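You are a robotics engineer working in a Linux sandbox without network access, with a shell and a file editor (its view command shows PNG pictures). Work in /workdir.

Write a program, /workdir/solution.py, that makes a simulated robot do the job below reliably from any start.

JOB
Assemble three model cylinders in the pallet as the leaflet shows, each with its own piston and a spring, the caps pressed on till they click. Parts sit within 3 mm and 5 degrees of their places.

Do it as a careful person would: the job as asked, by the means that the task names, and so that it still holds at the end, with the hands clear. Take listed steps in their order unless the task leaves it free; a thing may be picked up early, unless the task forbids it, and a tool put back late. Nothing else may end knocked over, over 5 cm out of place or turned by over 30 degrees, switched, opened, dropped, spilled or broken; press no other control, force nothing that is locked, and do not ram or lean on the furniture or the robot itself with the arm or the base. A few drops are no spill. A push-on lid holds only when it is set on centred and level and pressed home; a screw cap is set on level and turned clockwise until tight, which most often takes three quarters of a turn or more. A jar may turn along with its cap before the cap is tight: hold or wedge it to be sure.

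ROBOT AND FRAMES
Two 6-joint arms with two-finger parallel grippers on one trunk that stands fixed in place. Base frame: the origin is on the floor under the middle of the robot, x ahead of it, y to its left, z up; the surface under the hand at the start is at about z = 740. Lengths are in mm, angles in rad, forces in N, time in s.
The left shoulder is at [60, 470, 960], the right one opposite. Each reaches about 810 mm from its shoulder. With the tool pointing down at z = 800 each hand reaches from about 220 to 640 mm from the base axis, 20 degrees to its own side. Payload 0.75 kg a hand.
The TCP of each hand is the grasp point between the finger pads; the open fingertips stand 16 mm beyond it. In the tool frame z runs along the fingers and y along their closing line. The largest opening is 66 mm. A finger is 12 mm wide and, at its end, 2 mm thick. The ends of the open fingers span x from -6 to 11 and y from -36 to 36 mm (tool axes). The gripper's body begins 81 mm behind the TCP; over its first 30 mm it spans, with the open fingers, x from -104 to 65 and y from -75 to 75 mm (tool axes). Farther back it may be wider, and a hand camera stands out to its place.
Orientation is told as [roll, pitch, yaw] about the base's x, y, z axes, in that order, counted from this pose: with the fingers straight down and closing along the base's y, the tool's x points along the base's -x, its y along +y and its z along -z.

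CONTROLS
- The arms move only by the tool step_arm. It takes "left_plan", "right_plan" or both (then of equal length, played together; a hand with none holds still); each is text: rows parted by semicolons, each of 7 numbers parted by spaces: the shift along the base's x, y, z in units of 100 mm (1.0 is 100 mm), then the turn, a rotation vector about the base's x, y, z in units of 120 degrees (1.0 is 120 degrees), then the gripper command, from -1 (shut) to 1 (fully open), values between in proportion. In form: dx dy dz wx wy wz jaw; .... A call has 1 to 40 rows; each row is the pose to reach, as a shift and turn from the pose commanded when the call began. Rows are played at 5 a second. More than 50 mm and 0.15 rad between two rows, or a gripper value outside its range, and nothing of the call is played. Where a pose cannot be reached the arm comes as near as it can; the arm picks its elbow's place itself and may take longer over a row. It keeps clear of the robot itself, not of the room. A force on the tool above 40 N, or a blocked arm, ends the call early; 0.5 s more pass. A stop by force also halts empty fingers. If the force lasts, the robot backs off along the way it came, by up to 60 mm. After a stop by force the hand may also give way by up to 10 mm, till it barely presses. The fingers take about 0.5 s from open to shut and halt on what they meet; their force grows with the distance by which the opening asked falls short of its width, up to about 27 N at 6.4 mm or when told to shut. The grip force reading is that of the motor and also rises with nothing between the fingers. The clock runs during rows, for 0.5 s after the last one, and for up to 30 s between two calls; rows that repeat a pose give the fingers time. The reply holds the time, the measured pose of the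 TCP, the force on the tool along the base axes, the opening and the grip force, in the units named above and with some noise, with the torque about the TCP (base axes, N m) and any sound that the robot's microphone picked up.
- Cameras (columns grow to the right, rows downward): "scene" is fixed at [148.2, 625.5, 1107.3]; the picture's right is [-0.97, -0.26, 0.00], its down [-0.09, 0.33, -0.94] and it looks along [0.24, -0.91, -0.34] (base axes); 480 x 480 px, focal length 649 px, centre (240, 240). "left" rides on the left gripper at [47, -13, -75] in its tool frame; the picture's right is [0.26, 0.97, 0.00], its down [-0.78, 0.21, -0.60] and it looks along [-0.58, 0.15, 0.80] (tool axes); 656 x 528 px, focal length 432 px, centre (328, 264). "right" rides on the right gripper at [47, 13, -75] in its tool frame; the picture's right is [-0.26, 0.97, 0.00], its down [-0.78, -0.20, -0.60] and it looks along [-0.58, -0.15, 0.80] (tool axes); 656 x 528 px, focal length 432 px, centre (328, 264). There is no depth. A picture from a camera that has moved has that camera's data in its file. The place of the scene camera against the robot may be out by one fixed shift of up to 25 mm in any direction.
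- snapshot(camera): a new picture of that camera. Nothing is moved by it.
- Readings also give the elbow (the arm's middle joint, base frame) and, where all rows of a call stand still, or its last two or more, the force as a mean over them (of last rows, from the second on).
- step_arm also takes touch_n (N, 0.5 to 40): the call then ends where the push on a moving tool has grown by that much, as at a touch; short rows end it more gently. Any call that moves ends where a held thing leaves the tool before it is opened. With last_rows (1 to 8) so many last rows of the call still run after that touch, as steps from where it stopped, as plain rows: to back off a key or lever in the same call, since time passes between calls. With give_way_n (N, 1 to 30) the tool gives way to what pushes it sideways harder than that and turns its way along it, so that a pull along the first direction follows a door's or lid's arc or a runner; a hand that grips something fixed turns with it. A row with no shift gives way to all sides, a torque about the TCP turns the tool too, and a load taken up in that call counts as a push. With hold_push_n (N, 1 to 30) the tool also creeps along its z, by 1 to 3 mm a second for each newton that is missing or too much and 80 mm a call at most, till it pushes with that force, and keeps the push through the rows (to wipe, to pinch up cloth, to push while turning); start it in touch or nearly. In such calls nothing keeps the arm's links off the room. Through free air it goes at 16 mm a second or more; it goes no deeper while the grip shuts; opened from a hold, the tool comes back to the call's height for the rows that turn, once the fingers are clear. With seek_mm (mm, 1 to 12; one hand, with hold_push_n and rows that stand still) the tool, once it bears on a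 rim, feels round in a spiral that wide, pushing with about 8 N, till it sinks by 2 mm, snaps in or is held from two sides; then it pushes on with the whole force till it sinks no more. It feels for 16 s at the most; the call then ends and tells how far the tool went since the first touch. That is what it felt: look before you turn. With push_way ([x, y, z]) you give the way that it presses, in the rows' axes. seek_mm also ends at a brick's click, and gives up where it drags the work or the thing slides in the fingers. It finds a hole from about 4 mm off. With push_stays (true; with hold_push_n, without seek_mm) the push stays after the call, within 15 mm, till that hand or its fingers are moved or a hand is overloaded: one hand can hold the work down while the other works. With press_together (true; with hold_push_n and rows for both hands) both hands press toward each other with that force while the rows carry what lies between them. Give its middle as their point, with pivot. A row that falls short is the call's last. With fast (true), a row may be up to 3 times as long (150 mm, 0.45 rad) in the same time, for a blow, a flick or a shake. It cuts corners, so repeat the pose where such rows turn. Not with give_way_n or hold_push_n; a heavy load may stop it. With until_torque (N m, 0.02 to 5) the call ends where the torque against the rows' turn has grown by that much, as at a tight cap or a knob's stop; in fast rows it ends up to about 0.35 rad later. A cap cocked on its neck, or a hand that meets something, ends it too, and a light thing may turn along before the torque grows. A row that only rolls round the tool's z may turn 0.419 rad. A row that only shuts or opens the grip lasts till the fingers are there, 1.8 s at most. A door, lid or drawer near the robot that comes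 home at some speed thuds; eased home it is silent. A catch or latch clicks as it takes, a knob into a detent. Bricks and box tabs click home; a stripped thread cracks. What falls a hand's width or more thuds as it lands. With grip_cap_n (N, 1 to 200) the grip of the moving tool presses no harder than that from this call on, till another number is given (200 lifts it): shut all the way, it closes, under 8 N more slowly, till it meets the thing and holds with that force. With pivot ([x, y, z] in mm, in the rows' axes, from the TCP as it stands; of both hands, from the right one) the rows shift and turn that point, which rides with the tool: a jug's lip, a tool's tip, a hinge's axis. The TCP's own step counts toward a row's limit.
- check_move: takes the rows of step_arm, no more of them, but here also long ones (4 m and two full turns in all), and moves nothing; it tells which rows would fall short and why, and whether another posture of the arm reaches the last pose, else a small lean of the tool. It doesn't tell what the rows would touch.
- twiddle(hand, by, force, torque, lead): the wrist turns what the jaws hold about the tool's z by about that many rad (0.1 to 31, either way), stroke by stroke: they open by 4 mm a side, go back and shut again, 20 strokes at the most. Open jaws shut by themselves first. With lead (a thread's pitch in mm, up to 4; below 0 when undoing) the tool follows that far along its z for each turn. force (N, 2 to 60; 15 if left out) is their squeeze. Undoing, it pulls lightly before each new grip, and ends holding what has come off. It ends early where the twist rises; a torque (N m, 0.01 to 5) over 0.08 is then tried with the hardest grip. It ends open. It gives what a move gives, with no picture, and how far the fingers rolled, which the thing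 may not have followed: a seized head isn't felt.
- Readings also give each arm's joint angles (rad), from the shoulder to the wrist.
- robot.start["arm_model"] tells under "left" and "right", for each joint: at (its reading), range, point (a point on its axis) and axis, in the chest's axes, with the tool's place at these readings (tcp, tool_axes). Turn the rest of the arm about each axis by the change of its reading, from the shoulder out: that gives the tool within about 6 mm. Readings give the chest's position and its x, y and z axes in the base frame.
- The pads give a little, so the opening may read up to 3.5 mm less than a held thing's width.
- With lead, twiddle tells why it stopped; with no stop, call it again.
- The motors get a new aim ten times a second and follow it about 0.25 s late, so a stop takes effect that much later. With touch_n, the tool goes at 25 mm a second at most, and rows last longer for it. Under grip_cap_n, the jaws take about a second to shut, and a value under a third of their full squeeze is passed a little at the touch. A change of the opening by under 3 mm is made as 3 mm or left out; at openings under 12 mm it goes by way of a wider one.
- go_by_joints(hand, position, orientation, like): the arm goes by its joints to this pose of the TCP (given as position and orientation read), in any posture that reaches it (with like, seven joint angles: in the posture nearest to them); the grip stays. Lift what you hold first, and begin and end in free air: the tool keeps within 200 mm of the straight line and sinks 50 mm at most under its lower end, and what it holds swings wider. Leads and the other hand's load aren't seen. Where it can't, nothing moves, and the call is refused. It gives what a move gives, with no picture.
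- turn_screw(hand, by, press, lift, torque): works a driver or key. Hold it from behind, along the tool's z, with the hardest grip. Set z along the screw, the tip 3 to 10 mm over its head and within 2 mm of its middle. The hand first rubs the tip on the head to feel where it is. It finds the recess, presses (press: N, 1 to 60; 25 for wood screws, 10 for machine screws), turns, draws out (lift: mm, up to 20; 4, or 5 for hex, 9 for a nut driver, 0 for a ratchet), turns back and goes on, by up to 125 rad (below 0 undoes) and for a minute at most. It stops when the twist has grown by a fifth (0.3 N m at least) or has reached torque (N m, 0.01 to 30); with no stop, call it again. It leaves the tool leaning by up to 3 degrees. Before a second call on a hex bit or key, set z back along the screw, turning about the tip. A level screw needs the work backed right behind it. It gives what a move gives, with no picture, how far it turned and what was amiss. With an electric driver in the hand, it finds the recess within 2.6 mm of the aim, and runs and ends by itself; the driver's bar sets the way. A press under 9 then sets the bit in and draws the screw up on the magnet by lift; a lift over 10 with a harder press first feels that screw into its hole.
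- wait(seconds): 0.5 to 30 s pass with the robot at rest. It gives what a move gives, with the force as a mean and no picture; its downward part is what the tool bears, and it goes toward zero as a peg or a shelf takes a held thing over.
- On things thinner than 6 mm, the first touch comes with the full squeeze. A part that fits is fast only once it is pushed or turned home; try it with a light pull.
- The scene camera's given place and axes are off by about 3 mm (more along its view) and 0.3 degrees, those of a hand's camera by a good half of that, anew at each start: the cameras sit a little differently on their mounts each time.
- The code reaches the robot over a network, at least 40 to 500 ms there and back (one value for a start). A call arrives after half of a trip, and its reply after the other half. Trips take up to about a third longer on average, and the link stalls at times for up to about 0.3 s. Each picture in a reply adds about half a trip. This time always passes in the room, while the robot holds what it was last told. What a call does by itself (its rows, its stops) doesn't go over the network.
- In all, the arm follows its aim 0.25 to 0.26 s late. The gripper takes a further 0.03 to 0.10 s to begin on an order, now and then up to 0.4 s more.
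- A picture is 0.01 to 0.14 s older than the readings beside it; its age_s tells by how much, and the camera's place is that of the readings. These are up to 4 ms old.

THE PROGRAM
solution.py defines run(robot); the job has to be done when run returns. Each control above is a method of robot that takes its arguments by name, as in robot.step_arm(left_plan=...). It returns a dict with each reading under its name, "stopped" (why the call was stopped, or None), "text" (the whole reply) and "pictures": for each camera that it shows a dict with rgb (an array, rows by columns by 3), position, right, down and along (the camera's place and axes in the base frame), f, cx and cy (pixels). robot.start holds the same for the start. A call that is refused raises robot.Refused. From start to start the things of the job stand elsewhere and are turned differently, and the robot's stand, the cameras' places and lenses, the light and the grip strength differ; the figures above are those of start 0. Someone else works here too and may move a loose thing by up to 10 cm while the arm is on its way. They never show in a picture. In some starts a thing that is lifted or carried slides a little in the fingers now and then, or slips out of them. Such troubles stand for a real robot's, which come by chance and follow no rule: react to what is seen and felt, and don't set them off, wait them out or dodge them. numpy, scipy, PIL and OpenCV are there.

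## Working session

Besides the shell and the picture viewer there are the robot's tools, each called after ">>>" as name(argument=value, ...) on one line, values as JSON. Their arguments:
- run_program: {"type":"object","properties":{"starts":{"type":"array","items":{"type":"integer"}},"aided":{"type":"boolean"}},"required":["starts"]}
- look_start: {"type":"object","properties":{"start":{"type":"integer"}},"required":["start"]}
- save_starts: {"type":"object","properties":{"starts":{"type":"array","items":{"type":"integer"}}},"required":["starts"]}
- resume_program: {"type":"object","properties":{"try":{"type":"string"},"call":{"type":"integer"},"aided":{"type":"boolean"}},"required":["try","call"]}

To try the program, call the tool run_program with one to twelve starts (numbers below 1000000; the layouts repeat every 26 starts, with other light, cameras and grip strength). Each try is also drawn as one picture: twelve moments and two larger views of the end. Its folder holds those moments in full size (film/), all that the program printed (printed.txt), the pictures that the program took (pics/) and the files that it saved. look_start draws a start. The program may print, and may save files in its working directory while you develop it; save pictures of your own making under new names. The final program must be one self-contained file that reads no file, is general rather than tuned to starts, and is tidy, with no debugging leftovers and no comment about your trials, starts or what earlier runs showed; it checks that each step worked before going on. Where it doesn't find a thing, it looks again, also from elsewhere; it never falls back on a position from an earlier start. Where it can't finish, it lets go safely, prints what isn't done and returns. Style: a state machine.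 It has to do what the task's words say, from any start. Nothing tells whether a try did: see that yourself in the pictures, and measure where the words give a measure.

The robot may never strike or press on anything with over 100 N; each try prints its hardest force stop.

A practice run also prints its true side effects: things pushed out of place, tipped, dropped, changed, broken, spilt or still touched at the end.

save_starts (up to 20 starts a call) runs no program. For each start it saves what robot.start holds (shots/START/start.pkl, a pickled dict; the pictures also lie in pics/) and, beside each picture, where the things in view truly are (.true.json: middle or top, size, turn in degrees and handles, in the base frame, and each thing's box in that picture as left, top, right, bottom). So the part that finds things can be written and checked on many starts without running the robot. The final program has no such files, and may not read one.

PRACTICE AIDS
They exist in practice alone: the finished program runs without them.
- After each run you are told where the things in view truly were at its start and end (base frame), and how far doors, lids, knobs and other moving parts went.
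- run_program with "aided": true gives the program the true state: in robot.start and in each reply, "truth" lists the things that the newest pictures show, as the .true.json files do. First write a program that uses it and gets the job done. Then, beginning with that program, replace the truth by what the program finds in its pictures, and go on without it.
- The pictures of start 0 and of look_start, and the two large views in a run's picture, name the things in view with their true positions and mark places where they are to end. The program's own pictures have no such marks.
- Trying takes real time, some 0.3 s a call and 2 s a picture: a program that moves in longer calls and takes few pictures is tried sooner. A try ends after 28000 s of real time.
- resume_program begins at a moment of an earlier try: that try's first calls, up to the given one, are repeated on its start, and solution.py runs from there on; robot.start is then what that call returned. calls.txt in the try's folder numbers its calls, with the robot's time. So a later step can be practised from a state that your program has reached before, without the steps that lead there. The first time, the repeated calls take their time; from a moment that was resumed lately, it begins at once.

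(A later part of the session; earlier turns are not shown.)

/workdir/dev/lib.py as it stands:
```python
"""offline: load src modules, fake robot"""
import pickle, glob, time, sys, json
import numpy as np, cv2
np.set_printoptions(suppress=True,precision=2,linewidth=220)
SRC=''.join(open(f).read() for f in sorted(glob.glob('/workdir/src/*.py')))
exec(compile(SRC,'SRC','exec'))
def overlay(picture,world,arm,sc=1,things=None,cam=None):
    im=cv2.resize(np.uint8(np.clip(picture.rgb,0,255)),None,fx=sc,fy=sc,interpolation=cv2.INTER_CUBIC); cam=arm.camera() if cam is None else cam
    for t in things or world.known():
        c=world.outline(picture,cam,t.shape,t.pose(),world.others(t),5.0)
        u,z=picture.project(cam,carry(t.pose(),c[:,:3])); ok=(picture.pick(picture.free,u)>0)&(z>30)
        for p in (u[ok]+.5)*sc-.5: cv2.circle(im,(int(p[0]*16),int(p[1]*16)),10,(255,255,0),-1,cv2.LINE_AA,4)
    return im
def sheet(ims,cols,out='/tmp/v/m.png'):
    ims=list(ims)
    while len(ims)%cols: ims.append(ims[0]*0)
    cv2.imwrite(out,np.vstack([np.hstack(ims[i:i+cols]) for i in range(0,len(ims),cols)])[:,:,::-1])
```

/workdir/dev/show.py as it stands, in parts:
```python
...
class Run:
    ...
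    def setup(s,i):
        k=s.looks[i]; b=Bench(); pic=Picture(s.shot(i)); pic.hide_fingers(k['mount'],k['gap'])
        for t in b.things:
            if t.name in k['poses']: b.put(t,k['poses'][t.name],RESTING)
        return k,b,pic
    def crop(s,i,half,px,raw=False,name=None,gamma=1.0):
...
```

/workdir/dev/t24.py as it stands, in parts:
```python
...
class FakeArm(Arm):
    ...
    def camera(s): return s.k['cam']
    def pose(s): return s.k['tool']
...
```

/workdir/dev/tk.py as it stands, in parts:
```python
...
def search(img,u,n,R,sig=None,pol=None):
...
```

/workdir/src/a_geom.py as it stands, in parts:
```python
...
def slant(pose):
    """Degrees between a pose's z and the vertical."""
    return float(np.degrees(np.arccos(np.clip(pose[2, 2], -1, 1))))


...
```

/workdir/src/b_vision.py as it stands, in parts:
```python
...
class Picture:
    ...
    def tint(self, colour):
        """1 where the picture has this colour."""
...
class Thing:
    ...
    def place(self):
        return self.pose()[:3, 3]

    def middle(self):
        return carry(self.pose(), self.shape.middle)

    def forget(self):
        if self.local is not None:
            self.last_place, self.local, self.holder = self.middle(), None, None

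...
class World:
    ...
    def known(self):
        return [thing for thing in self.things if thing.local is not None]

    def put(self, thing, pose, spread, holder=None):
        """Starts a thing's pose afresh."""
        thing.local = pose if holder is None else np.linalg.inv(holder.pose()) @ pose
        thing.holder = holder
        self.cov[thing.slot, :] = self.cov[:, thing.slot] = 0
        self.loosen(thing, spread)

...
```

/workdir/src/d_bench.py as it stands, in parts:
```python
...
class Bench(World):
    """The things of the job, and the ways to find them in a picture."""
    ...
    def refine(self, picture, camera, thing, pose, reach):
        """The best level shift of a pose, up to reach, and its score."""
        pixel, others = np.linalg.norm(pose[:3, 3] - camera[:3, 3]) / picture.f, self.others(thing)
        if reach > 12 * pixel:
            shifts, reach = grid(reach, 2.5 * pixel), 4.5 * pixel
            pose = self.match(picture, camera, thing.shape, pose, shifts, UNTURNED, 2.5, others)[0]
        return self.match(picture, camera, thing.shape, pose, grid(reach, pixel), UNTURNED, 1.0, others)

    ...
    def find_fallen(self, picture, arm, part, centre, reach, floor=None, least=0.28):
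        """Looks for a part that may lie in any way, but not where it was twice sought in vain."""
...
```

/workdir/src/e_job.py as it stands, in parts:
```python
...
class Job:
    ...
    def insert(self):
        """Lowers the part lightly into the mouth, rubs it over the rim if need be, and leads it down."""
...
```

>>> run_program(starts=[4,11], aided=true)

```text
start 4: the program ran to its end; ended at 5782 s after 1289 calls; force stops 0; side effects: none; picture: runs/016_start4/film.png
truly, at the start (base frame, mm): wide-bore body middle [455.0, 0.0, 757.0], turned 90.0 degrees; wide piston middle [410.0, 34.0, 754.0], turned -91.0 degrees; return spring middle [387.0, -494.0, 751.0], turned 94.0 degrees; narrow-bore body middle [455.0, 110.0, 757.0], turned 90.0 degrees; narrow piston middle [388.0, 0.0, 754.0], turned 90.0 degrees; wide-bore body middle [455.0, 55.0, 757.0], turned 90.0 degrees; wide piston middle [375.0, 113.0, 754.0], turned 169.0 degrees; return spring middle [383.0, -439.0, 751.0], turned 94.0 degrees; cylinder cap middle [450.0, -434.0, 759.0], turned 94.0 degrees; cylinder cap middle [454.0, -489.0, 759.0], turned 94.0 degrees; cylinder cap middle [446.0, -380.0, 759.0], turned 94.0 degrees; blue parts tray middle [423.0, 55.0, 746.0], turned -90.0 degrees; upper coils middle [383.0, -439.0, 759.0], slid to 0.0 (shut 0.0, open 8.0); green parts tray middle [418.0, -437.0, 749.0], turned -86.0 degrees; assembly pallet middle [428.0, -190.0, 752.0], turned -90.0 degrees; upper coils middle [387.0, -494.0, 759.0], slid to 0.0 (shut 0.0, open 8.0)
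truly, at the end (base frame, mm): wide-bore body middle [429.0, -126.0, 767.0], turned 38.0 degrees; wide piston middle [545.0, -60.0, 747.0], turned -80.0 degrees; return spring middle [386.0, -493.0, 751.0], turned 94.0 degrees; narrow-bore body middle [428.0, -190.0, 767.0], turned 14.0 degrees; wide-bore body middle [428.0, -254.0, 767.0], turned 73.0 degrees; cylinder cap middle [449.0, -434.0, 759.0], turned 94.0 degrees; cylinder cap middle [453.0, -489.0, 759.0], turned 94.0 degrees; cylinder cap middle [428.0, -254.0, 781.0], turned 28.0 degrees; upper coils middle [386.0, -493.0, 759.0], slid to 0.0 (shut 0.0, open 8.0); green parts tray middle [417.0, -436.0, 749.0], turned -86.0 degrees; orange t-shirt middle [552.0, 341.0, 780.0], its own corners (two of the hem, then the upper outer ends) [[596.0, 282.0, 745.0], [548.0, 318.0, 745.0], [559.0, 440.0, 745.0], [635.0, 302.0, 745.0]], the middle of its top edge [545.0, 366.0, 801.0], 17% lying open; shirt basket middle [550.0, 345.0, 765.0], turned -90.0 degrees; assembly pallet middle [428.0, -190.0, 752.0], turned -90.0 degrees; blue t-shirt middle [552.0, -719.0, 780.0], its own corners (two of the hem, then the upper outer ends) [[596.0, -778.0, 745.0], [548.0, -742.0, 745.0], [559.0, -620.0, 745.0], [635.0, -758.0, 745.0]], the middle of its top edge [545.0, -694.0, 801.0], 17% lying open; shirt basket middle [550.0, -715.0, 765.0], turned -90.0 degrees; blue parts tray middle [423.0, 55.0, 746.0], turned -90.0 degrees
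truly, parts that move: upper coils slides from 0 (shut) to 8 (open) mm: 0 at the start, 0 to 7.1 on the way, 0 at the end
f the silver cylinder 0.33->0.46 d[-0.9  0.6 -4.8 14.5 -9.9] off[-1.9 -0.  17.5] sl18.2
   SETBACK #1193 verify cap of the silver cylinder: it would not sit in its place
   FALLEN #1195 approach 3s False []
   SETBACK #1195 hunt cap of the silver cylinder: it is never where it seemed to be
   FALLEN #1197 hunt 7s ([436.0, -248.0, 774.0], 22) [([428.0, -255.0, 800.0], 2)]
   FALLEN #1199 examine 7s False []
   FALLEN #1201 examine 7s False []
   FALLEN #1203 examine 3s False []
   SETBACK #1203 hunt cap of the silver cylinder: it is never where it seemed to be
   FALLEN #1205 hunt 6s False []
   FALLEN #1207 hunt 5s ([441.0, -265.0, 769.0], 0) [([428.0, -255.0, 800.0], 2)]
   FALLEN #1209 examine 8s False []
   FALLEN #1211 examine 6s False []
   FALLEN #1213 examine 6s False []
   SETBACK #1213 hunt cap of the silver cylinder: it is never where it seemed to be
   FALLEN #1215 hunt 6s False []
   FALLEN #1217 hunt 6s False []
   FALLEN #1219 hunt 7s ([430.0, -238.0, 769.0], 0) [([428.0, -255.0, 800.0], 2)]
   FALLEN #1221 examine 7s ([459.0, -262.0, 761.0], 160) []
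   FALLEN #1223 approach 0s False []
   SETBACK #1223 hunt cap of the silver cylinder: it is never where it seemed to be
   FALLEN #1225 hunt 8s ([448.0, -254.0, 779.0], 0) [([452.0, -253.0, 784.0], 0)]
   FALLEN #1227 examine 7s ([463.0, -256.0, 769.0], 73) [([452.0, -253.0, 784.0], 0)]
   FALLEN #1229 approach 5s ([447.0, -256.0, 781.0], 33) [([452.0, -253.0, 784.0], 0)]
   SETBACK #1229 approach cap of the silver cylinder: it is out of the fingers' reach
   FALLEN #1231 approach 0s False []
   SETBACK #1231 hunt cap of the silver cylinder: it is never where it seemed to be
   FALLEN #1233 hunt 7s ([460.0, -253.0, 769.0], 67) [([452.0, -253.0, 784.0], 0)]
   FALLEN #1235 examine 9s ([447.0, -256.0, 781.0], 36) [([452.0, -253.0, 784.0], 0)]
   MOVED #1245 lift cap of the silver cylinder 0.02->0.76 d[-2.3  0.2 -3.3 -0.6 34.4] off[28.9  2.2 52.4] sl0.7
   SETBACK #1245 put_aside cap of the silver cylinder: it would not stay straight in the fingers
Not done: the piston of the red cylinder is not fitted (it is never where it seemed to be).
Not done: the spring of the red cylinder is not fitted (an earlier step is not done).
Not done: the spring of the black cylinder is not fitted (it is nowhere to be seen).
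Not done: the cap of the red cylinder is not fitted (an earlier step is not done).
Not done: the cap of the black cylinder is not fitted (an earlier step is not done).
calls 1290 t 5782 cpu 2548

start 11: the program ran to its end; ended at 4191 s after 814 calls; force stops 0; side effects: none; picture: runs/016_start11/film.png
truly, at the start (base frame, mm): wide-bore body middle [405.0, 50.0, 757.0], turned 90.0 degrees; wide piston middle [338.0, 105.0, 754.0], turned 90.0 degrees; return spring middle [362.0, -441.0, 751.0], turned 101.0 degrees; narrow-bore body middle [405.0, 160.0, 757.0], turned 90.0 degrees; narrow piston middle [338.0, 50.0, 754.0], turned 90.0 degrees; return spring middle [349.0, -345.0, 751.0], turned -35.0 degrees; wide-bore body middle [405.0, 105.0, 757.0], turned 90.0 degrees; wide piston middle [345.0, 145.0, 754.0], turned 54.0 degrees; return spring middle [366.0, -401.0, 751.0], turned 70.0 degrees; cylinder cap middle [415.0, -390.0, 759.0], turned 82.0 degrees; cylinder cap middle [408.0, -445.0, 759.0], turned 82.0 degrees; cylinder cap middle [422.0, -336.0, 759.0], turned 82.0 degrees; blue parts tray middle [373.0, 105.0, 746.0], turned -90.0 degrees; assembly pallet middle [378.0, -140.0, 752.0], turned -90.0 degrees; upper coils middle [349.0, -345.0, 759.0], slid to 0.0 (shut 0.0, open 8.0); leaflet middle [634.0, -123.0, 873.0], turned -89.0 degrees
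truly, at the end (base frame, mm): wide-bore body middle [378.0, -76.0, 767.0], turned 85.0 degrees; wide piston middle [378.0, -76.0, 766.0], turned 80.0 degrees; return spring middle [413.0, -280.0, 746.0], turned 68.0 degrees; narrow-bore body middle [378.0, -140.0, 767.0], turned 21.0 degrees; narrow piston middle [378.0, -140.0, 766.0], turned 79.0 degrees; wide-bore body middle [516.0, 55.0, 760.0], turned -146.0 degrees; wide piston middle [397.0, 61.0, 754.0], turned 52.0 degrees; return spring middle [366.0, -401.0, 751.0], turned 70.0 degrees; cylinder cap middle [415.0, -390.0, 759.0], turned 82.0 degrees; cylinder cap middle [408.0, -445.0, 759.0], turned 82.0 degrees; cylinder cap middle [422.0, -336.0, 759.0], turned 82.0 degrees; upper coils middle [366.0, -401.0, 759.0], slid to 0.0 (shut 0.0, open 8.0); green parts tray middle [383.0, -386.0, 749.0], turned -98.0 degrees; orange t-shirt middle [502.0, 391.0, 780.0], its own corners (two of the hem, then the upper outer ends) [[546.0, 332.0, 745.0], [498.0, 368.0, 745.0], [509.0, 490.0, 745.0], [585.0, 352.0, 745.0]], the middle of its top edge [495.0, 416.0, 801.0], 17% lying open; shirt basket middle [500.0, 395.0, 765.0], turned -90.0 degrees; upper coils middle [413.0, -280.0, 754.0], slid to 0.0 (shut 0.0, open 8.0)
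truly, parts that move: upper coils slides from 0 (shut) to 8 (open) mm: 0 at the start, 0 to 0 on the way, 0 at the end
 cylinder: it is never where it seemed to be
   FALLEN #720 hunt 8s False []
   FALLEN #722 hunt 7s False []
   FALLEN #724 hunt 6s ([305.0, 53.0, 753.0], 90) []
   FALLEN #726 examine 6s ([285.0, -2.0, 748.0], 91) []
   FALLEN #728 approach 2s False []
   SETBACK #728 hunt spring of the black cylinder: it is never where it seemed to be
   FALLEN #731 hunt 6s False []
   FALLEN #734 hunt 6s False []
   FALLEN #736 hunt 7s False []
   FALLEN #739 hunt 5s False []
   FALLEN #741 hunt 6s False []
   FALLEN #744 hunt 7s False []
   FALLEN #747 hunt 7s False []
   FALLEN #750 hunt 7s False []
   FALLEN #753 hunt 7s False []
   FALLEN #755 hunt 7s False []
   FALLEN #757 hunt 6s False []
   FALLEN #760 hunt 6s False []
   FALLEN #762 hunt 6s ([307.0, 186.0, 757.0], 10) []
   FALLEN #764 examine 5s False []
   FALLEN #766 examine 5s ([250.0, 134.0, 748.0], 89) []
   FALLEN #768 approach 0s False []
   SETBACK #768 hunt spring of the black cylinder: it is never where it seemed to be
   FALLEN #770 hunt 5s False []
   FALLEN #772 hunt 7s False []
   FALLEN #774 hunt 7s False []
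   FALLEN #776 hunt 7s False []
   FALLEN #778 hunt 8s False []
   FALLEN #781 hunt 6s False []
   FALLEN #783 hunt 6s False []
   FALLEN #785 hunt 8s False []
   FALLEN #787 hunt 8s False []
   FALLEN #789 hunt 9s False []
   FALLEN #791 hunt 8s False []
   FALLEN #794 hunt 9s False []
   FALLEN #796 hunt 7s False []
   FALLEN #798 hunt 7s False []
   FALLEN #800 hunt 4s False []
   FALLEN #803 hunt 5s False []
   FALLEN #805 hunt 6s False []
   FALLEN #807 hunt 8s ([349.0, -248.0, 758.0], 90) []
   FALLEN #809 examine 6s False []
   FALLEN #811 examine 5s False []
   FALLEN #813 examine 7s False []
   SETBACK #813 hunt spring of the black cylinder: it is never where it seemed to be
Not done: the silver body is not fitted (it is never where it seemed to be).
Not done: the piston of the silver cylinder is not fitted (an earlier step is not done).
Not done: the spring of the red cylinder is not fitted (it is never where it seemed to be).
Not done: the spring of the black cylinder is not fitted (it is never where it seemed to be).
Not done: the spring of the silver cylinder is not fitted (an earlier step is not done).
Not done: the cap of the red cylinder is not fitted (an earlier step is not done).
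Not done: the cap of the black cylinder is not fitted (an earlier step is not done).
Not done: the cap of the silver cylinder is not fitted (an earlier step is not done).
calls 815 t 4191 cpu 2453
```

```bash
cd /workdir; grep -nE "DROP|FALLEN|SETBACK|MOVED|!!|^approach|^set_down|down " runs/016_start4/log.txt | sed 's/ of the//; s/ cylinder//; s/it is never where it seemed to be/H/' | cut -c1-170 | grep -v "SETBACK.*: H" | head -90
```

```text
14:approach #22 t=80 right lean 10 open 52 aside None sl0
22:DROP #36 red body tilt at [442. -65. 833.]
24:   SETBACK #38 recover red body: the hand was stopped again and again
29:   FALLEN #41 hunt 13s ([463.0, -59.0, 753.0], 0) [([465.0, -58.0, 752.0], 0)]
32:   FALLEN #43 examine 14s ([462.0, -60.0, 752.0], 0) [([465.0, -58.0, 752.0], 0)]
34:approach #43 t=156 right lean 10 open 52 aside None sl0
59:approach #67 t=247 left lean 10 open 52 aside 2 sl0
67:set_down #79 t=296 
68:   down 0.1s lam 10 tool 10 head -78 tilt 0 at [297.  -1. 740.] low 740
71:   down 0.2s lam 10 tool 10 head -78 tilt 0 at [297.  -1. 740.] low 740
75:approach #88 t=322 right lean 10 open 52 aside None sl0
100:approach #113 t=412 right lean 20 open 52 aside None sl0
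126:approach #138 t=498 right lean 10 open 20 aside None sl0
134:DROP #150 piston red tilt at [442. -64. 829.]
136:   SETBACK #151 recover piston red: the hand was stopped again and again
141:   FALLEN #154 hunt 9s ([526.0, -67.0, 751.0], 82) [([533.0, -63.0, 747.0], 110)]
144:   FALLEN #156 examine 11s ([527.0, -68.0, 750.0], 84) [([533.0, -63.0, 747.0], 110)]
146:approach #156 t=553 right lean -45 open 20 aside 1 sl84
154:   FALLEN #169 hunt 8s False [([545.0, -60.0, 747.0], 110)]
156:   FALLEN #171 hunt 8s False [([545.0, -60.0, 747.0], 110)]
158:   FALLEN #173 hunt 6s False [([545.0, -60.0, 747.0], 110)]
160:   FALLEN #175 hunt 6s False [([545.0, -60.0, 747.0], 110)]
162:   FALLEN #177 hunt 4s False [([545.0, -60.0, 747.0], 110)]
164:   FALLEN #180 hunt 9s False [([545.0, -60.0, 747.0], 110)]
166:   FALLEN #183 hunt 7s False [([545.0, -60.0, 747.0], 110)]
168:   FALLEN #186 hunt 2s False [([545.0, -60.0, 747.0], 110)]
170:   FALLEN #189 hunt 3s False [([545.0, -60.0, 747.0], 110)]
172:   FALLEN #192 hunt 2s False [([545.0, -60.0, 747.0], 110)]
174:   FALLEN #195 hunt 9s ([387.0, -305.0, 762.0], 74) [([545.0, -60.0, 747.0], 110)]
177:   FALLEN #197 examine 8s ([395.0, -299.0, 760.0], 91) [([545.0, -60.0, 747.0], 110)]
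179:approach #197 t=754 right lean 60 open 20 aside 1 sl91
181:   FALLEN #199 approach 0s False [([545.0, -60.0, 747.0], 110)]
185:   FALLEN #201 hunt 8s False [([545.0, -60.0, 747.0], 110)]
187:   FALLEN #203 hunt 9s False [([545.0, -60.0, 747.0], 110)]
189:   FALLEN #205 hunt 8s False [([545.0, -60.0, 747.0], 110)]
191:   FALLEN #207 hunt 8s ([388.0, -304.0, 762.0], 75) [([545.0, -60.0, 747.0], 110)]
194:   FALLEN #209 examine 8s ([391.0, -299.0, 760.0], 92) [([545.0, -60.0, 747.0], 110)]
196:approach #209 t=826 right lean 60 open 20 aside 1 sl92
198:   FALLEN #211 approach 0s False [([545.0, -60.0, 747.0], 110)]
202:   FALLEN #213 hunt 8s False [([545.0, -60.0, 747.0], 110)]
204:   FALLEN #215 hunt 8s False [([545.0, -60.0, 747.0], 110)]
206:   FALLEN #217 hunt 8s False [([545.0, -60.0, 747.0], 110)]
208:   FALLEN #219 hunt 9s False [([545.0, -60.0, 747.0], 110)]
210:   FALLEN #221 hunt 7s ([536.0, -67.0, 750.0], 86) [([545.0, -60.0, 747.0], 110)]
213:   FALLEN #223 examine 9s False [([545.0, -60.0, 747.0], 110)]
215:   FALLEN #225 examine 4s False [([545.0, -60.0, 747.0], 110)]
217:   FALLEN #227 examine 8s False [([545.0, -60.0, 747.0], 110)]
221:   FALLEN #229 hunt 9s False [([545.0, -60.0, 747.0], 110)]
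223:   FALLEN #231 hunt 7s False [([545.0, -60.0, 747.0], 110)]
225:   FALLEN #233 hunt 8s False [([545.0, -60.0, 747.0], 110)]
227:   FALLEN #235 hunt 5s False [([545.0, -60.0, 747.0], 110)]
229:   FALLEN #237 hunt 3s False [([545.0, -60.0, 747.0], 110)]
231:   FALLEN #240 hunt 8s False [([545.0, -60.0, 747.0], 110)]
233:   FALLEN #243 hunt 7s False [([545.0, -60.0, 747.0], 110)]
235:   FALLEN #246 hunt 2s False [([545.0, -60.0, 747.0], 110)]
237:   FALLEN #249 hunt 3s False [([545.0, -60.0, 747.0], 110)]
239:   FALLEN #252 hunt 2s False [([545.0, -60.0, 747.0], 110)]
241:   FALLEN #255 hunt 8s False [([545.0, -60.0, 747.0], 110)]
243:   FALLEN #257 hunt 7s False [([545.0, -60.0, 747.0], 110)]
245:   FALLEN #260 hunt 4s False [([545.0, -60.0, 747.0], 110)]
247:   FALLEN #263 hunt 8s ([438.0, -404.0, 755.0], 137) [([545.0, -60.0, 747.0], 110)]
250:   FALLEN #265 examine 5s False [([545.0, -60.0, 747.0], 110)]
252:   FALLEN #267 examine 8s False [([545.0, -60.0, 747.0], 110)]
254:   FALLEN #269 examine 0s False [([545.0, -60.0, 747.0], 110)]
258:   FALLEN #271 hunt 8s False [([545.0, -60.0, 747.0], 110)]
260:   FALLEN #273 hunt 9s ([446.0, -302.0, 761.0], 84) [([545.0, -60.0, 747.0], 110)]
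263:   FALLEN #275 examine 4s False [([545.0, -60.0, 747.0], 110)]
265:   FALLEN #277 examine 7s False [([545.0, -60.0, 747.0], 110)]
267:   FALLEN #279 examine 0s False [([545.0, -60.0, 747.0], 110)]
271:   FALLEN #281 hunt 8s False [([545.0, -60.0, 747.0], 110)]
273:   FALLEN #283 hunt 1s False [([545.0, -60.0, 747.0], 110)]
275:   FALLEN #285 hunt 5s False [([545.0, -60.0, 747.0], 110)]
277:   FALLEN #287 hunt 8s False [([545.0, -60.0, 747.0], 110)]
279:   FALLEN #289 hunt 7s False [([545.0, -60.0, 747.0], 110)]
281:   FALLEN #291 hunt 4s False [([545.0, -60.0, 747.0], 110)]
283:   FALLEN #293 hunt 8s False [([545.0, -60.0, 747.0], 110)]
285:   FALLEN #296 hunt 4s False [([545.0, -60.0, 747.0], 110)]
287:   FALLEN #299 hunt 9s False [([545.0, -60.0, 747.0], 110)]
289:   FALLEN #301 hunt 5s False [([545.0, -60.0, 747.0], 110)]
291:   FALLEN #303 hunt 3s False [([545.0, -60.0, 747.0], 110)]
293:   FALLEN #306 hunt 9s False [([545.0, -60.0, 747.0], 110)]
295:   FALLEN #309 hunt 11s False [([545.0, -60.0, 747.0], 110)]
297:   FALLEN #312 hunt 2s False [([545.0, -60.0, 747.0], 110)]
299:   FALLEN #315 hunt 6s False [([545.0, -60.0, 747.0], 110)]
301:   FALLEN #318 hunt 4s False [([545.0, -60.0, 747.0], 110)]
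303:   FALLEN #321 hunt 9s False [([545.0, -60.0, 747.0], 110)]
305:   FALLEN #323 hunt 4s False [([545.0, -60.0, 747.0], 110)]
307:   FALLEN #325 hunt 7s False [([545.0, -60.0, 747.0], 110)]
309:   FALLEN #327 hunt 4s False [([545.0, -60.0, 747.0], 110)]
311:   FALLEN #329 hunt 2s False [([545.0, -60.0, 747.0], 110)]
```

```bash
cd /workdir; cat > dev/ev.py <<'E'
import sys,re
run=sys.argv[1]; lo=int(sys.argv[2]) if len(sys.argv)>2 else 0; hi=int(sys.argv[3]) if len(sys.argv)>3 else 10**9
full=len(sys.argv)>4
n=0; cur=0
for l in open('/workdir/runs/%s/log.txt'%run):
    m=re.search(r'#(\d+)',l)
    if m: cur=int(m.group(1))
    if not lo<=cur<=hi: continue
    if not full and not re.search(r'DROP|FALLEN|SETBACK|MOVED|!! |^approach|^set_down|  down |Traceback|Error',l): continue
    if 'never where' in l or "None snap" in l: continue
    if 'FALLEN' in l and 'False' in l and 'hunt' in l: n+=1; continue
    if l.count(';')>5: continue
    l=l.strip().replace(' of the','').replace(' cylinder','').replace('.0,',',').replace('.0]',']').replace('FALLEN','F').replace(', ',',')
    print(('(%d) '%n if n else '')+l[:150]); n=0
E
python3 dev/ev.py 016_start4 144 168 full; echo; python3 dev/ev.py 016_start4 560 1290 | cut -c1-130 | head -120
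```

```text
ease #144 err [ 0.2  0.5 -0.6] F4
lift #145 t=522
look #147 r n1 gap 6.4 part s0.76 a0.73 host s-1.00 a-1.00 d[ 0.  -0.1  0.  -0.1 -0.8] off[-19.5 159.2  13. ] sl0.3
same 0.74 0.74
DROP #150 piston red tilt at [442. -64. 829.]
recover #150 t=533
SETBACK #151 recover piston red: the hand was stopped again and again
plan #152 t=536 piston red
hunt #152 t=536
look #154 r n4 gap 65.9
F #154 hunt 9s ([526,-67,751],82) [([533,-63,747],110)]
examine #154 t=540
look #156 r n0 gap 65.9
F #156 examine 11s ([527,-68,750],84) [([533,-63,747],110)]
plan #156 t=553 piston red
approach #156 t=553 right lean -45 open 20 aside 1 sl84
look #158 r n1 gap 65.9 part s0.45 a0.55 host s-1.00 a-1.00 d[-0.2  0.2  0.4 -0.1  0.7]
pick #158 t=568
look #161 r n1 gap 20.4 part s0.36 a0.40 host s-1.00 a-1.00 d[-0.4 -0.1  0.2  0.3  0. ]
ease #162 err [-0.3  2.1  1.5] F1
hunt #167 t=600

F #561 examine 4s False []
F #563 examine 3s False []
F #565 examine 4s False []
(1) F #569 hunt 6s ([412,-702,748],90) []
F #571 examine 5s False []
F #573 examine 5s False []
F #575 examine 5s False []
(16) F #615 hunt 7s ([550,-583,748],90) []
F #617 examine 2s False []
F #619 examine 4s False []
F #621 examine 2s False []
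F #623 hunt 7s ([413,-643,748],91) []
F #625 examine 5s False []
F #627 examine 6s False []
F #629 examine 6s False []
(12) F #658 hunt 7s ([533,-55,752],41) []
F #661 examine 6s False []
F #663 examine 5s False []
F #665 examine 2s False []
F #667 hunt 6s ([626,45,752],56) []
F #670 examine 6s False []
(15) F #709 hunt 7s ([433,-816,751],62) [([431,-257,784],89)]
F #711 examine 5s False [([431,-257,784],89)]
F #713 examine 6s False [([431,-257,784],89)]
F #715 examine 5s False [([431,-257,784],89)]
(16) F #755 hunt 7s ([519,-582,748],90) []
F #757 examine 1s False []
F #759 examine 4s False []
F #761 examine 3s False []
(17) F #803 hunt 7s ([528,-575,748],90) []
F #805 examine 2s False []
F #807 examine 3s False []
F #809 examine 5s False []
(1) F #813 hunt 8s ([430,-625,748],90) []
F #815 examine 4s False []
F #817 examine 4s False []
F #819 examine 5s False []
F #821 hunt 7s ([570,-582,748],90) []
F #823 examine 2s False []
F #825 examine 3s False []
F #827 examine 2s False []
(17) F #869 hunt 8s ([535,-582,748],90) []
F #871 examine 2s False []
F #873 examine 5s False []
F #875 examine 4s False []
F #877 hunt 8s ([417,-614,748],89) []
F #879 examine 4s False []
F #881 examine 5s False []
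F #883 examine 4s False []
(6) F #897 hunt 6s ([426,-304,758],90) []
F #899 examine 5s False [([431,-257,784],89)]
F #901 examine 4s False [([431,-257,784],89)]
F #903 examine 5s False [([431,-257,784],89)]
F #905 hunt 5s ([446,-301,758],90) [([431,-257,784],89)]
F #907 examine 5s False [([431,-257,784],89)]
F #909 examine 5s False [([431,-257,784],89)]
F #911 examine 6s False [([431,-257,784],89)]
(27) approach #976 t=4729 right lean 10 open 28 aside None sl0
MOVED #992 align spring silver 0.47->0.67 d[-4.1  0.2  2.2 -1.3 -9.5] off[ 8.2  3.3 33.3] sl10.9
SETBACK #992 align spring silver: it could not be lined up
SETBACK #1003 align spring silver: it could not be lined up
SETBACK #1014 align spring silver: it could not be lined up
MOVED #1023 align spring silver 0.45->0.54 d[ 6.7 -0.1  5.4  0.6 13.9] off[-3.  -1.8 22.3] sl11.4
SETBACK #1023 align spring silver: it could not be lined up
MOVED #1025 bring spring silver 0.34->0.61 d[ -9.3  -0.4  -8.1   3.4 -20.8] off[ 0.3  5.5 47.9] sl21.2
SETBACK #1025 put_aside spring silver: it would not stay straight in the fingers
set_down #1025 t=4878
down 0.1s lam -13 tool 13 head -0 tilt 6 at [ 297. -472.  741.] low 740
down 0.1s lam -13 tool 13 head -0 tilt 7 at [ 297. -472.  741.] low 740
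F #1036 examine 6s ([293,-471,750],0) [([300,-468,746],0)]
approach #1036 t=4907 right lean 10 open 28 aside None sl0
MOVED #1050 align spring silver 0.35->0.49 d[ 9.2  0.3  7.7 -1.4  6.8] off[-4.2 -0.9 21.4] sl6.6
SETBACK #1050 align spring silver: it could not be lined up
MOVED #1052 bring spring silver 0.15->0.76 d[-5.9  0.1 -7.1  0.4  8.9] off[ 4.   1.5 57.4] sl8.5
MOVED #1059 align spring silver 0.56->0.72 d[-1.8 -0.9  3.6 -0.5 29.2] off[ 5.1  2.1 27.7] sl29.6
SETBACK #1059 align spring silver: it could not be lined up
SETBACK #1059 put_aside spring silver: it would not stay straight in the fingers
set_down #1059 t=4980
down 0.4s lam 55 tool 55 head 90 tilt 1 at [ 297. -470.  740.] low 740
down 0.3s lam 55 tool 55 head 90 tilt 1 at [ 297. -470.  740.] low 740
approach #1068 t=5009 right lean 10 open 28 aside None sl0
MOVED #1089 align spring silver 0.39->0.73 d[-0.6 -0.8  9.  -0.  23.8] off[ 6.4  1.8 21.7] sl22.6
SETBACK #1089 align spring silver: it could not be lined up
MOVED #1104 verify spring silver 0.28->0.61 d[ 0.8  1.  -0.6  1.  14.9] off[0.8 1.  4.4] sl15.0
approach #1104 t=5127 right lean 10 open 52 aside None sl0
DROP #1118 cap silver level at [ 407. -275.  810.]
SETBACK #1120 recover cap silver: the hand was stopped again and again
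F #1123 hunt 8s ([363,-273,751],31) [([368,-270,751],29)]
F #1125 examine 9s ([363,-273,750],18) [([368,-270,751],29)]
approach #1125 t=5192 right lean 10 open 52 aside None sl18
MOVED #1141 align cap silver 0.49->0.77 d[ -0.7  -0.3  -0.7   3.9 -10.5] off[ 0.3  3.2 36.7] sl12.1
SETBACK #1141 align cap silver: it could not be lined up
MOVED #1146 align cap silver 0.61->0.86 d[ 0.1 -0.3 -1.9  1.6 -3.2] off[-1.1  1.2 35.6] sl3.7
SETBACK #1146 align cap silver: it could not be lined up
SETBACK #1146 put_aside cap silver: it would not stay straight in the fingers
set_down #1146 t=5267
down 0.1s lam -8 tool 8 head -0 tilt 7 at [ 297. -471.  742.] low 740
down 0.1s lam -8 tool 8 head -0 tilt 8 at [ 297. -471.  742.] low 740
F #1157 examine 9s ([296,-470,744],0) [([304,-468,744],0)]
approach #1157 t=5296 right lean 10 open 52 aside None sl0
SETBACK #1176 insert cap silver: it would not go in
MOVED #1180 align cap silver 0.33->0.73 d[-0.3 -0.3 -6.6  2.6 -1. ] off[-0.6  0.4 37.1] sl3.2
SETBACK #1180 align cap silver: it could not be lined up
MOVED #1185 align cap silver 0.42->0.71 d[ 0.1 -0.4 -2.5  4.6 -3.7] off[ 1.   1.7 36.8] sl3.8
SETBACK #1185 align cap silver: it could not be lined up
SETBACK #1191 recover cap silver: the hand was stopped again and again
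MOVED #1193 verify cap silver 0.33->0.46 d[-0.9  0.6 -4.8 14.5 -9.9] off[-1.9 -0.  17.5] sl18.2
SETBACK #1193 verify cap silver: it would not sit in its place
approach #1193 t=5412 right lean 10 open 52 aside None sl18
F #1195 approach 3s False []
F #1197 hunt 7s ([436,-248,774],22) [([428,-255,800],2)]
F #1199 examine 7s False []
F #1201 examine 7s False []
F #1203 examine 3s False []
(1) F #1207 hunt 5s ([441,-265,769],0) [([428,-255,800],2)]
F #1209 examine 8s False []
F #1211 examine 6s False []
F #1213 examine 6s False []
(2) F #1219 hunt 7s ([430,-238,769],0) [([428,-255,800],2)]
F #1221 examine 7s ([459,-262,761],160) []
```

```bash
cd /workdir; python3 dev/ev.py 016_start4 330 560 | grep -v "examine.*False" | cut -c1-130 | head -40; echo ======; python3 dev/ev.py 016_start11 | grep -v "examine.*False" | cut -c1-130 | head -75
```

```text
(2) F #337 hunt 13s ([436,-730,750],90) [([545,-60,747],110)]
F #345 hunt 9s ([494,-592,749],95) [([545,-60,747],110)]
F #353 hunt 12s ([438,-527,756],86) [([545,-60,747],110)]
(2) F #365 hunt 14s ([446,-515,755],156) [([545,-60,747],110)]
F #369 examine 10s ([449,-524,755],91) [([545,-60,747],110)]
approach #369 t=1696 right lean -40 open 20 aside 1 sl91
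F #371 approach 0s False [([545,-60,747],110)]
F #373 hunt 10s ([354,-529,754],100) [([545,-60,747],110)]
F #377 examine 8s ([409,-529,755],91) [([545,-60,747],110)]
approach #377 t=1744 right lean -75 open 20 aside 1 sl91
F #379 approach 0s False [([545,-60,747],110)]
(2) F #385 hunt 12s ([452,-528,751],80) [([545,-60,747],110)]
F #387 examine 7s ([449,-523,752],108) [([545,-60,747],110)]
approach #387 t=1802 right lean -60 open 20 aside 1 sl108
F #389 approach 0s False [([545,-60,747],110)]
approach #389 t=1817 right lean 10 open 20 aside None sl0
approach #413 t=1897 right lean 20 open 20 aside None sl0
approach #436 t=1974 right lean 10 open 28 aside None sl0
DROP #449 spring black tilt at [ 410. -265.  825.]
SETBACK #450 recover spring black: the hand was stopped again and again
F #453 hunt 7s ([397,-300,758],89) [([431,-257,784],89)]
(13) F #492 hunt 7s ([536,24,753],50) []
(25) F #559 hunt 7s ([506,-582,748],90) []
======
approach #22 t=83 right lean 15 open 52 aside None sl0
approach #42 t=143 left lean 10 open 52 aside 2 sl0
set_down #52 t=179
down 0.1s lam 10 tool 10 head -80 tilt 1 at [294. -24. 740.] low 740
down 0.1s lam 10 tool 10 head -80 tilt 1 at [294. -24. 740.] low 740
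approach #61 t=206 right lean 10 open 52 aside None sl0
approach #85 t=295 right lean 28 open 52 aside None sl0
DROP #99 silver body tilt at [403. -67. 830.]
SETBACK #100 recover silver body: the hand was stopped again and again
F #103 hunt 21s ([447,-69,763],136) [([516,55,760],90)]
F #105 examine 16s ([402,-20,764],62) [([516,55,760],90)]
approach #105 t=374 left lean -10 open 52 aside 1 sl62
F #108 approach 0s False [([516,55,760],90)]
F #111 hunt 22s ([405,-93,787],66) [([516,55,760],90)]
F #113 examine 14s ([404,-150,787],65) [([516,55,760],90)]
approach #113 t=444 right lean 50 open 52 aside 1 sl65
F #115 approach 8s False [([516,55,760],90)]
F #117 hunt 23s ([410,-278,763],73) [([516,55,760],90)]
F #119 examine 15s ([396,-248,770],92) [([516,55,760],90)]
approach #119 t=501 right lean -40 open 52 aside 1 sl92
F #121 approach 0s False [([516,55,760],90)]
F #123 hunt 23s ([351,-279,760],93) [([516,55,760],90)]
F #125 examine 14s ([346,-278,760],91) [([516,55,760],90)]
approach #125 t=554 right lean -45 open 52 aside 1 sl91
F #127 approach 8s False [([516,55,760],90)]
F #129 hunt 20s ([347,-277,764],73) [([516,55,760],90)]
F #131 examine 15s ([345,-277,760],92) [([516,55,760],90)]
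approach #131 t=611 right lean -45 open 52 aside 1 sl92
F #133 approach 8s False [([516,55,760],90)]
F #135 hunt 20s ([371,-277,763],72) [([516,55,760],90)]
F #137 examine 14s ([331,-275,760],89) [([516,55,760],90)]
approach #137 t=669 right lean -40 open 52 aside 1 sl89
F #139 approach 9s False [([516,55,760],90)]
F #141 hunt 20s ([370,-277,763],73) [([516,55,760],90)]
F #143 examine 15s ([390,-249,770],97) [([516,55,760],90)]
approach #143 t=727 right lean -45 open 52 aside 1 sl97
F #145 approach 0s False [([516,55,760],90)]
F #147 hunt 23s ([353,-279,760],94) [([516,55,760],90)]
F #149 examine 16s ([377,-273,761],81) [([516,55,760],90)]
approach #149 t=780 right lean 55 open 52 aside 1 sl81
F #151 approach 8s ([363,-268,760],92) [([516,55,760],90)]
SETBACK #151 approach silver body: it is out fingers' reach
approach #151 t=802 right lean 60 open 52 aside 1 sl92
F #153 approach 9s False [([516,55,760],90)]
approach #153 t=814 right lean 15 open 20 aside None sl0
approach #175 t=895 right lean 10 open 20 aside None sl0
approach #198 t=969 right lean 10 open 28 aside None sl0
DROP #211 spring red level at [ 377. -211.  816.]
SETBACK #213 recover spring red: the hand was stopped again and again
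F #216 hunt 9s ([354,-248,758],90) []
(1) F #226 hunt 9s ([344,-245,758],90) []
F #234 hunt 9s ([407,-250,758],90) []
F #236 examine 8s ([414,-248,758],89) []
approach #236 t=1144 right lean 110 open 28 aside 1 sl89
F #238 approach 0s False []
F #240 hunt 9s ([352,-327,757],24) []
(5) F #258 hunt 13s ([349,-441,757],56) [([362,-441,751],0)]
(6) F #278 hunt 12s ([417,-540,748],90) []
F #286 hunt 11s ([472,-543,748],89) []
F #294 hunt 10s ([492,-545,748],90) []
(4) F #310 hunt 10s ([343,-388,757],37) []
(16) F #352 hunt 9s ([485,-524,748],89) []
(1) F #362 hunt 8s ([392,-572,748],90) []
(1) F #372 hunt 6s ([412,-479,753],90) []
(15) F #412 hunt 7s ([521,-532,748],90) []
(2) F #424 hunt 7s ([442,-489,756],59) []
(1) F #434 hunt 7s ([384,-607,748],90) []
(13) F #470 hunt 8s ([459,-531,748],90) []
(1) F #480 hunt 8s ([381,-591,748],90) []
approach #486 t=2524 right lean 10 open 28 aside None sl0
DROP #499 spring black tilt at [ 400. -274.  827.]
SETBACK #500 recover spring black: the hand was stopped again and again
F #503 hunt 7s ([411,-252,758],90) []
F #505 examine 6s ([407,-248,758],89) []
approach #505 t=2587 right lean 110 open 28 aside 1 sl89
```

```bash
cd /workdir; cat dev/show.py; cat dev/t22.py; cat dev/t24.py
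```

```text
"""show.py run cols half px idx... : crops round the current part (or whole picture if half=0); idx may end in r for raw"""
import sys; sys.path.insert(0,'/workdir/dev')
from lib import *
class Run:
    def __init__(s,name):
        s.dir=glob.glob('/workdir/runs/%s*'%name)[0]; s.L=pickle.load(open(s.dir+'/log.pkl','rb')); s.looks={k['i']:k for k in pickle.load(open(s.dir+'/looks.pkl','rb'))}
        s.files=sorted(glob.glob(s.dir+'/pics/*.png')); s.files=[f for f in s.files if not f.split('/')[-1].startswith('000_')]
        s.files.sort(key=lambda f:int(f.split('/')[-1].split('_')[0]))
        s.snaps=[i for i,c in enumerate(s.L) if c[0]=='snapshot']; s.files=s.files[-len(s.snaps):]
    def rgb(s,i): return cv2.imread(s.files[s.snaps.index(i)])[:,:,::-1].copy()
    def shot(s,i): return dict(list(s.L[i][2]['pictures'].values())[0],rgb=s.rgb(i))
    def setup(s,i):
        k=s.looks[i]; b=Bench(); pic=Picture(s.shot(i)); pic.hide_fingers(k['mount'],k['gap'])
        for t in b.things:
            if t.name in k['poses']: b.put(t,k['poses'][t.name],RESTING)
        return k,b,pic
    def crop(s,i,half,px,raw=False,name=None,gamma=1.0):
        k,b,pic=s.setup(i); cam=k['cam']; N={t.name:t for t in b.things}
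        if half:
            t=N[name or k['part']]; c=t.place()+UP*t.shape.height/2; d=carry_back(cam,c)[2]; u=pic.project(cam,c)[0]; z=px/(2*half*pic.f/d); M=np.array([[z,0,px/2-z*u[0]],[0,z,px/2-z*u[1]]]); size=(px,px)
        else: z=px/656; M=np.array([[z,0,0],[0,z,0]]); size=(px,int(528*z))
        im=cv2.warpAffine(np.uint8(255*(s.rgb(i)/255)**gamma),M,size,flags=cv2.INTER_CUBIC)
        for t in [] if raw else b.known():
            cv=b.outline(pic,cam,t.shape,t.pose(),b.others(t),4.0); u,zz=pic.project(cam,carry(t.pose(),cv[:,:3])); u=u[(pic.pick(pic.free,u)>0)&(zz>20)]
            for p in u@M[:,:2].T+M[:,2]: cv2.circle(im,(int(p[0]*16),int(p[1]*16)),12,(255,255,0) if t.name==k['part'] else (0,255,0),-1,cv2.LINE_AA,4)
        cv2.putText(im,'%d %s'%(i,k['state']),(3,14),0,.45,(255,0,255)); return im
if __name__=='__main__':
    r=Run(sys.argv[1]); sheet([r.crop(int(a.rstrip('r')),float(sys.argv[3]),int(sys.argv[4]),a.endswith('r'),gamma=.8) for a in sys.argv[5:]],int(sys.argv[2]))
import sys; sys.path.insert(0,'/workdir/dev')
from show import *
def crop_at(r,i,c,half,px):
    s=r.shot(i); pic=Picture(s); cam=camera_pose(s)
    if i in r.looks: cam=r.looks[i]['cam']
    c=np.array(c,float); d=carry_back(cam,c)[2]; u=pic.project(cam,c)[0]; z=px/(2*half*pic.f/d); M=np.array([[z,0,px/2-z*u[0]],[0,z,px/2-z*u[1]]])
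    im=cv2.warpAffine(np.uint8(255*(r.rgb(i)/255)**.8),M,(px,px),flags=cv2.INTER_CUBIC); cv2.putText(im,'%d d%.0f'%(i,d),(3,14),0,.45,(255,0,255)); return im
if __name__=='__main__':
    r=Run('013_start7'); o=np.array([5,0,-2]); ims=[]
    for i,c in ((38,[368,-364,749]),(84,[344,-411,753]),(140,[270,138,746]),(157,[340,210,752]),(189,[405,217,765]),(204,[312,53,759])):
        ims+=[crop_at(r,j,c+o,40,300) for j in [k for k in r.snaps if k<=i][-2:]]
    sheet(ims,4)
from show import *
class FakeArm(Arm):
    def __init__(s,k): s.k=k
    def camera(s): return s.k['cam']
    def pose(s): return s.k['tool']
    def sensitivity(s,size): return np.zeros((6,size))
KIND={'cylinder cap':'cap of the red cylinder','return spring':'spring of the red cylinder','narrow piston':'piston of the black cylinder','wide piston':'piston of the red cylinder','narrow-bore body':'black body'}
def cases(name):
    r=Run(name)
    for i in r.snaps:
        if i not in r.looks or r.looks[i]['state']!='drop' and name[:3]=='013': continue
        for t in r.L[i][2]['truth']:
            if t.get('tilt',0)>10 and (t['name'] in KIND or t['name']=='wide-bore body'): yield r,i,t
if __name__=='__main__':
  ims=[]
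  for name in sys.argv[2:]:
    n=0
    for r,i,t in cases(name):
        if sys.argv[1] not in t['name']: continue
        k,b,pic=r.setup(i); N={x.name:x for x in b.things}; part=N[KIND.get(t['name'],'silver body')]; c=np.array(t['centre'])+[5,0,0]
        for o in b.known():
            if o is part or isinstance(o.shape,Round) and np.linalg.norm(o.place()[:2]-c[:2])<12: o.forget()
        for o in b.known(): b.put(o,o.pose(),np.zeros(6))
        arm=FakeArm(k); d=np.linalg.norm(c-k['cam'][:3,3])
        if b.in_view(pic,k['cam'],part.shape,frame(c))<0.8 or d>340: continue
        rs={'body':22,'ston':12,'ring':13,' cap':21}
        pic=pic.cover([pic.project(k['cam'],np.array(o['centre'])+[3,0,0]+ring(rs[o['name'][-4:]],0,3)[:,:3]@k['cam'][:3,:3].T)[0] for o in r.L[i][2]['truth'] if o['name'][-4:] in rs and o is not t])
        t0=time.time(); tr=b.find_fallen(pic,arm,part,c,45)
        mid=lambda p:carry(p,[0,0,part.shape.height/2])
        good=lambda p:np.linalg.norm(mid(p)-c)<14 and min(abs(slant(p)-t['tilt']),abs(180-slant(p)-t['tilt']) if 'spring' in t['name'] else 99)<12
        f=lambda x:'e%.1f s%.2f a%.2f %s t%.0f'%(*x[:3],(mid(x[3])-c).round(0),slant(x[3]))
        g=[x for x in tr if good(x[3])]; w=[x for x in tr if not good(x[3])]
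        print(name[4:],i,t['name'][-6:],t['tilt'],'d%.0f'%d,'%.1fs'%(time.time()-t0),'OK ' if tr and good(tr[0][3]) else 'BAD',f(g[0]) if g else None,'|',f(w[0]) if w else None)
        if tr:
            b.restore(tr[0][4]); im=overlay(pic,b,arm,3,[part]); u=((pic.project(k['cam'],c)[0]+.5)*3).astype(int); h=int(3*32*pic.f/d)
            im=cv2.resize(cv2.getRectSubPix(im,(2*h,2*h),(float(u[0]),float(u[1]))),(240,240),interpolation=cv2.INTER_AREA); cv2.putText(im,str(i),(3,14),0,.45,(255,0,255)); ims.append(im)
        n+=1
        if n>=9: break
  sheet(ims[:20],5)
```

```bash
cd /workdir; python3 - <<'E'
import sys; sys.path.insert(0,'dev')
from show import *
r=Run('016_start11')
for i in (216,218,220,503,505):
    if i in r.snaps: print(i,[(t['name'][:8],t['centre'],t['tilt']) for t in r.L[i][2]['truth'] if 'spring' in t['name']])
sheet([r.crop(i,0,600,True,gamma=.8) for i in (216,503)],2)
E
```

```text
216 [('return s', [373.0, -209.0, 761.0], 0)]
218 [('return s', [373.0, -209.0, 761.0], 0)]
220 [('return s', [373.0, -209.0, 761.0], 0)]
503 [('return s', [413.0, -280.0, 746.0], 0), ('return s', [373.0, -209.0, 761.0], 0), ('return s', [366.0, -401.0, 751.0], 0)]
505 [('return s', [413.0, -280.0, 746.0], 0), ('return s', [373.0, -209.0, 761.0], 0)]
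```

View /tmp/v/m.png

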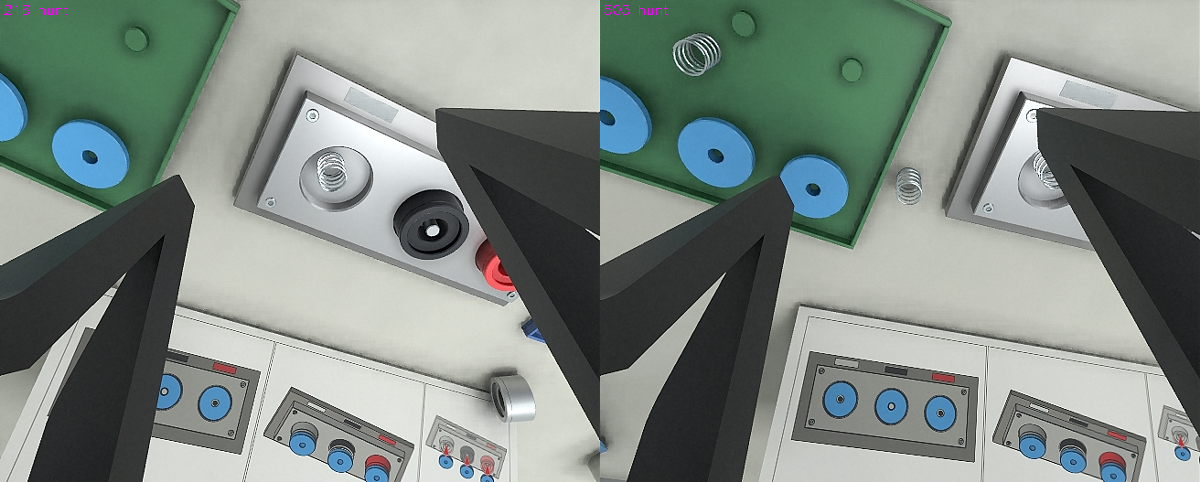

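```bash
cd /workdir; cat dev/lib.py | head -30; cat > dev/t30.py <<'E'
from t24 import *
def prep(r,i):
    k,b,pic=r.setup(i); N={x.name:x for x in b.things}; part=N[k['part']]; part.forget()
    for o in b.known(): b.put(o,o.pose(),np.zeros(6))
    b.centre=b.pallet.place().copy()
    return k,b,pic,part,FakeArm(k)
if __name__=='__main__':
    r=Run('016_start11'); k,b,pic,part,arm=prep(r,503)
    lay=Bench.lay; out=[]
    def lay2(s,picture,arm,part,pose,floor):
        e=lay(s,picture,arm,part,pose,floor); out.append((e,part.middle().round(),round(slant(part.pose())),s.refine(picture,arm.camera(),part,part.pose(),.1)[1])); out[-1]+=(picture,); return e
    Bench.lay=lay2
    t0=time.time(); print(b.find_fallen(pic,arm,part,np.array([400,-274,740.]),110),time.time()-t0)
    for o in out: print('e%.1f q%.2f'%o[0],o[1],o[2],'s%.2f'%o[3])
    p=out[0][4]; im=np.uint8(p.rgb*(0.4+0.6*p.free[...,None])); e=np.uint8(np.dstack([p.tint('wire')*255]*3))
    sheet([im,e],2)
E
python3 dev/t30.py
```

```text
"""offline: load src modules, fake robot"""
import pickle, glob, time, sys, json
import numpy as np, cv2
np.set_printoptions(suppress=True,precision=2,linewidth=220)
SRC=''.join(open(f).read() for f in sorted(glob.glob('/workdir/src/*.py')))
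exec(compile(SRC,'SRC','exec'))
def overlay(picture,world,arm,sc=1,things=None,cam=None):
    im=cv2.resize(np.uint8(np.clip(picture.rgb,0,255)),None,fx=sc,fy=sc,interpolation=cv2.INTER_CUBIC); cam=arm.camera() if cam is None else cam
    for t in things or world.known():
        c=world.outline(picture,cam,t.shape,t.pose(),world.others(t),5.0)
        u,z=picture.project(cam,carry(t.pose(),c[:,:3])); ok=(picture.pick(picture.free,u)>0)&(z>30)
        for p in (u[ok]+.5)*sc-.5: cv2.circle(im,(int(p[0]*16),int(p[1]*16)),10,(255,255,0),-1,cv2.LINE_AA,4)
    return im
def sheet(ims,cols,out='/tmp/v/m.png'):
    ims=list(ims)
    while len(ims)%cols: ims.append(ims[0]*0)
    cv2.imwrite(out,np.vstack([np.hstack(ims[i:i+cols]) for i in range(0,len(ims),cols)])[:,:,::-1])
True 7.071114778518677
e2.9 q0.32 [ 414. -251.  758.] 90 s0.41
e3.4 q0.34 [ 414. -251.  758.] 90 s0.43
e5.2 q0.38 [ 414. -251.  758.] 90 s0.49
e4.9 q0.36 [ 414. -251.  758.] 90 s0.47
e-27.6 q0.00 [ 361. -324.  757.] 55 s0.00
e-5.4 q0.15 [ 362. -331.  757.] 51 s0.30
e-1.2 q0.18 [ 342. -386.  758.] 43 s0.35
e-27.6 q0.00 [ 355. -337.  757.] 55 s0.00
e-5.3 q0.15 [ 359. -336.  757.] 57 s0.30
e-27.6 q0.00 [ 353. -336.  758.] 48 s0.00
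e-0.5 q0.18 [ 338. -255.  762.] 24 s0.26
e-0.2 q0.19 [ 409. -256.  762.] 25 s0.30
e-4.7 q0.15 [ 350. -326.  758.] 32 s0.32
e-27.6 q0.00 [ 356. -321.  757.] 50 s0.00
e-21.0 q0.00 [ 342. -377.  757.] 31 s0.00
e-8.2 q0.08 [ 344. -381.  755.] 0 s0.18
e-3.3 q0.17 [ 362. -328.  757.] 53 s0.34
e-8.2 q0.10 [ 347. -384.  757.] 14 s0.21
e-15.9 q0.00 [ 341. -382.  757.] 34 s0.00
e-0.8 q0.16 [ 409. -253.  763.] 44 s0.27
e-5.4 q0.15 [ 351. -333.  758.] 29 s0.29
e2.3 q0.23 [ 347. -389.  757.] 60 s0.40
e-8.4 q0.12 [ 348. -330.  758.] 32 s0.24
e-3.7 q0.16 [ 347. -376.  757.] 27 s0.33
e-24.0 q0.00 [ 344. -375.  758.] 28 s0.00
e-9.4 q0.11 [ 358. -330.  757.] 21 s0.23
e-1.6 q0.18 [ 348. -388.  757.] 52 s0.32
e-27.6 q0.00 [ 356. -321.  757.] 47 s0.00
e-5.4 q0.15 [ 363. -327.  757.] 57 s0.32
e-26.4 q0.00 [ 352. -375.  758.] 46 s0.00
e-0.6 q0.18 [ 406. -256.  762.] 26 s0.31
e-26.5 q0.00 [ 355. -378.  758.] 47 s0.00
e-13.1 q0.07 [ 352. -331.  755.] 0 s0.15
e-1.1 q0.13 [ 337. -255.  762.] 21 s0.21
e-0.9 q0.19 [ 356. -381.  757.] 58 s0.36
e-2.6 q0.00 [ 415. -253.  763.] 48 s0.21
```

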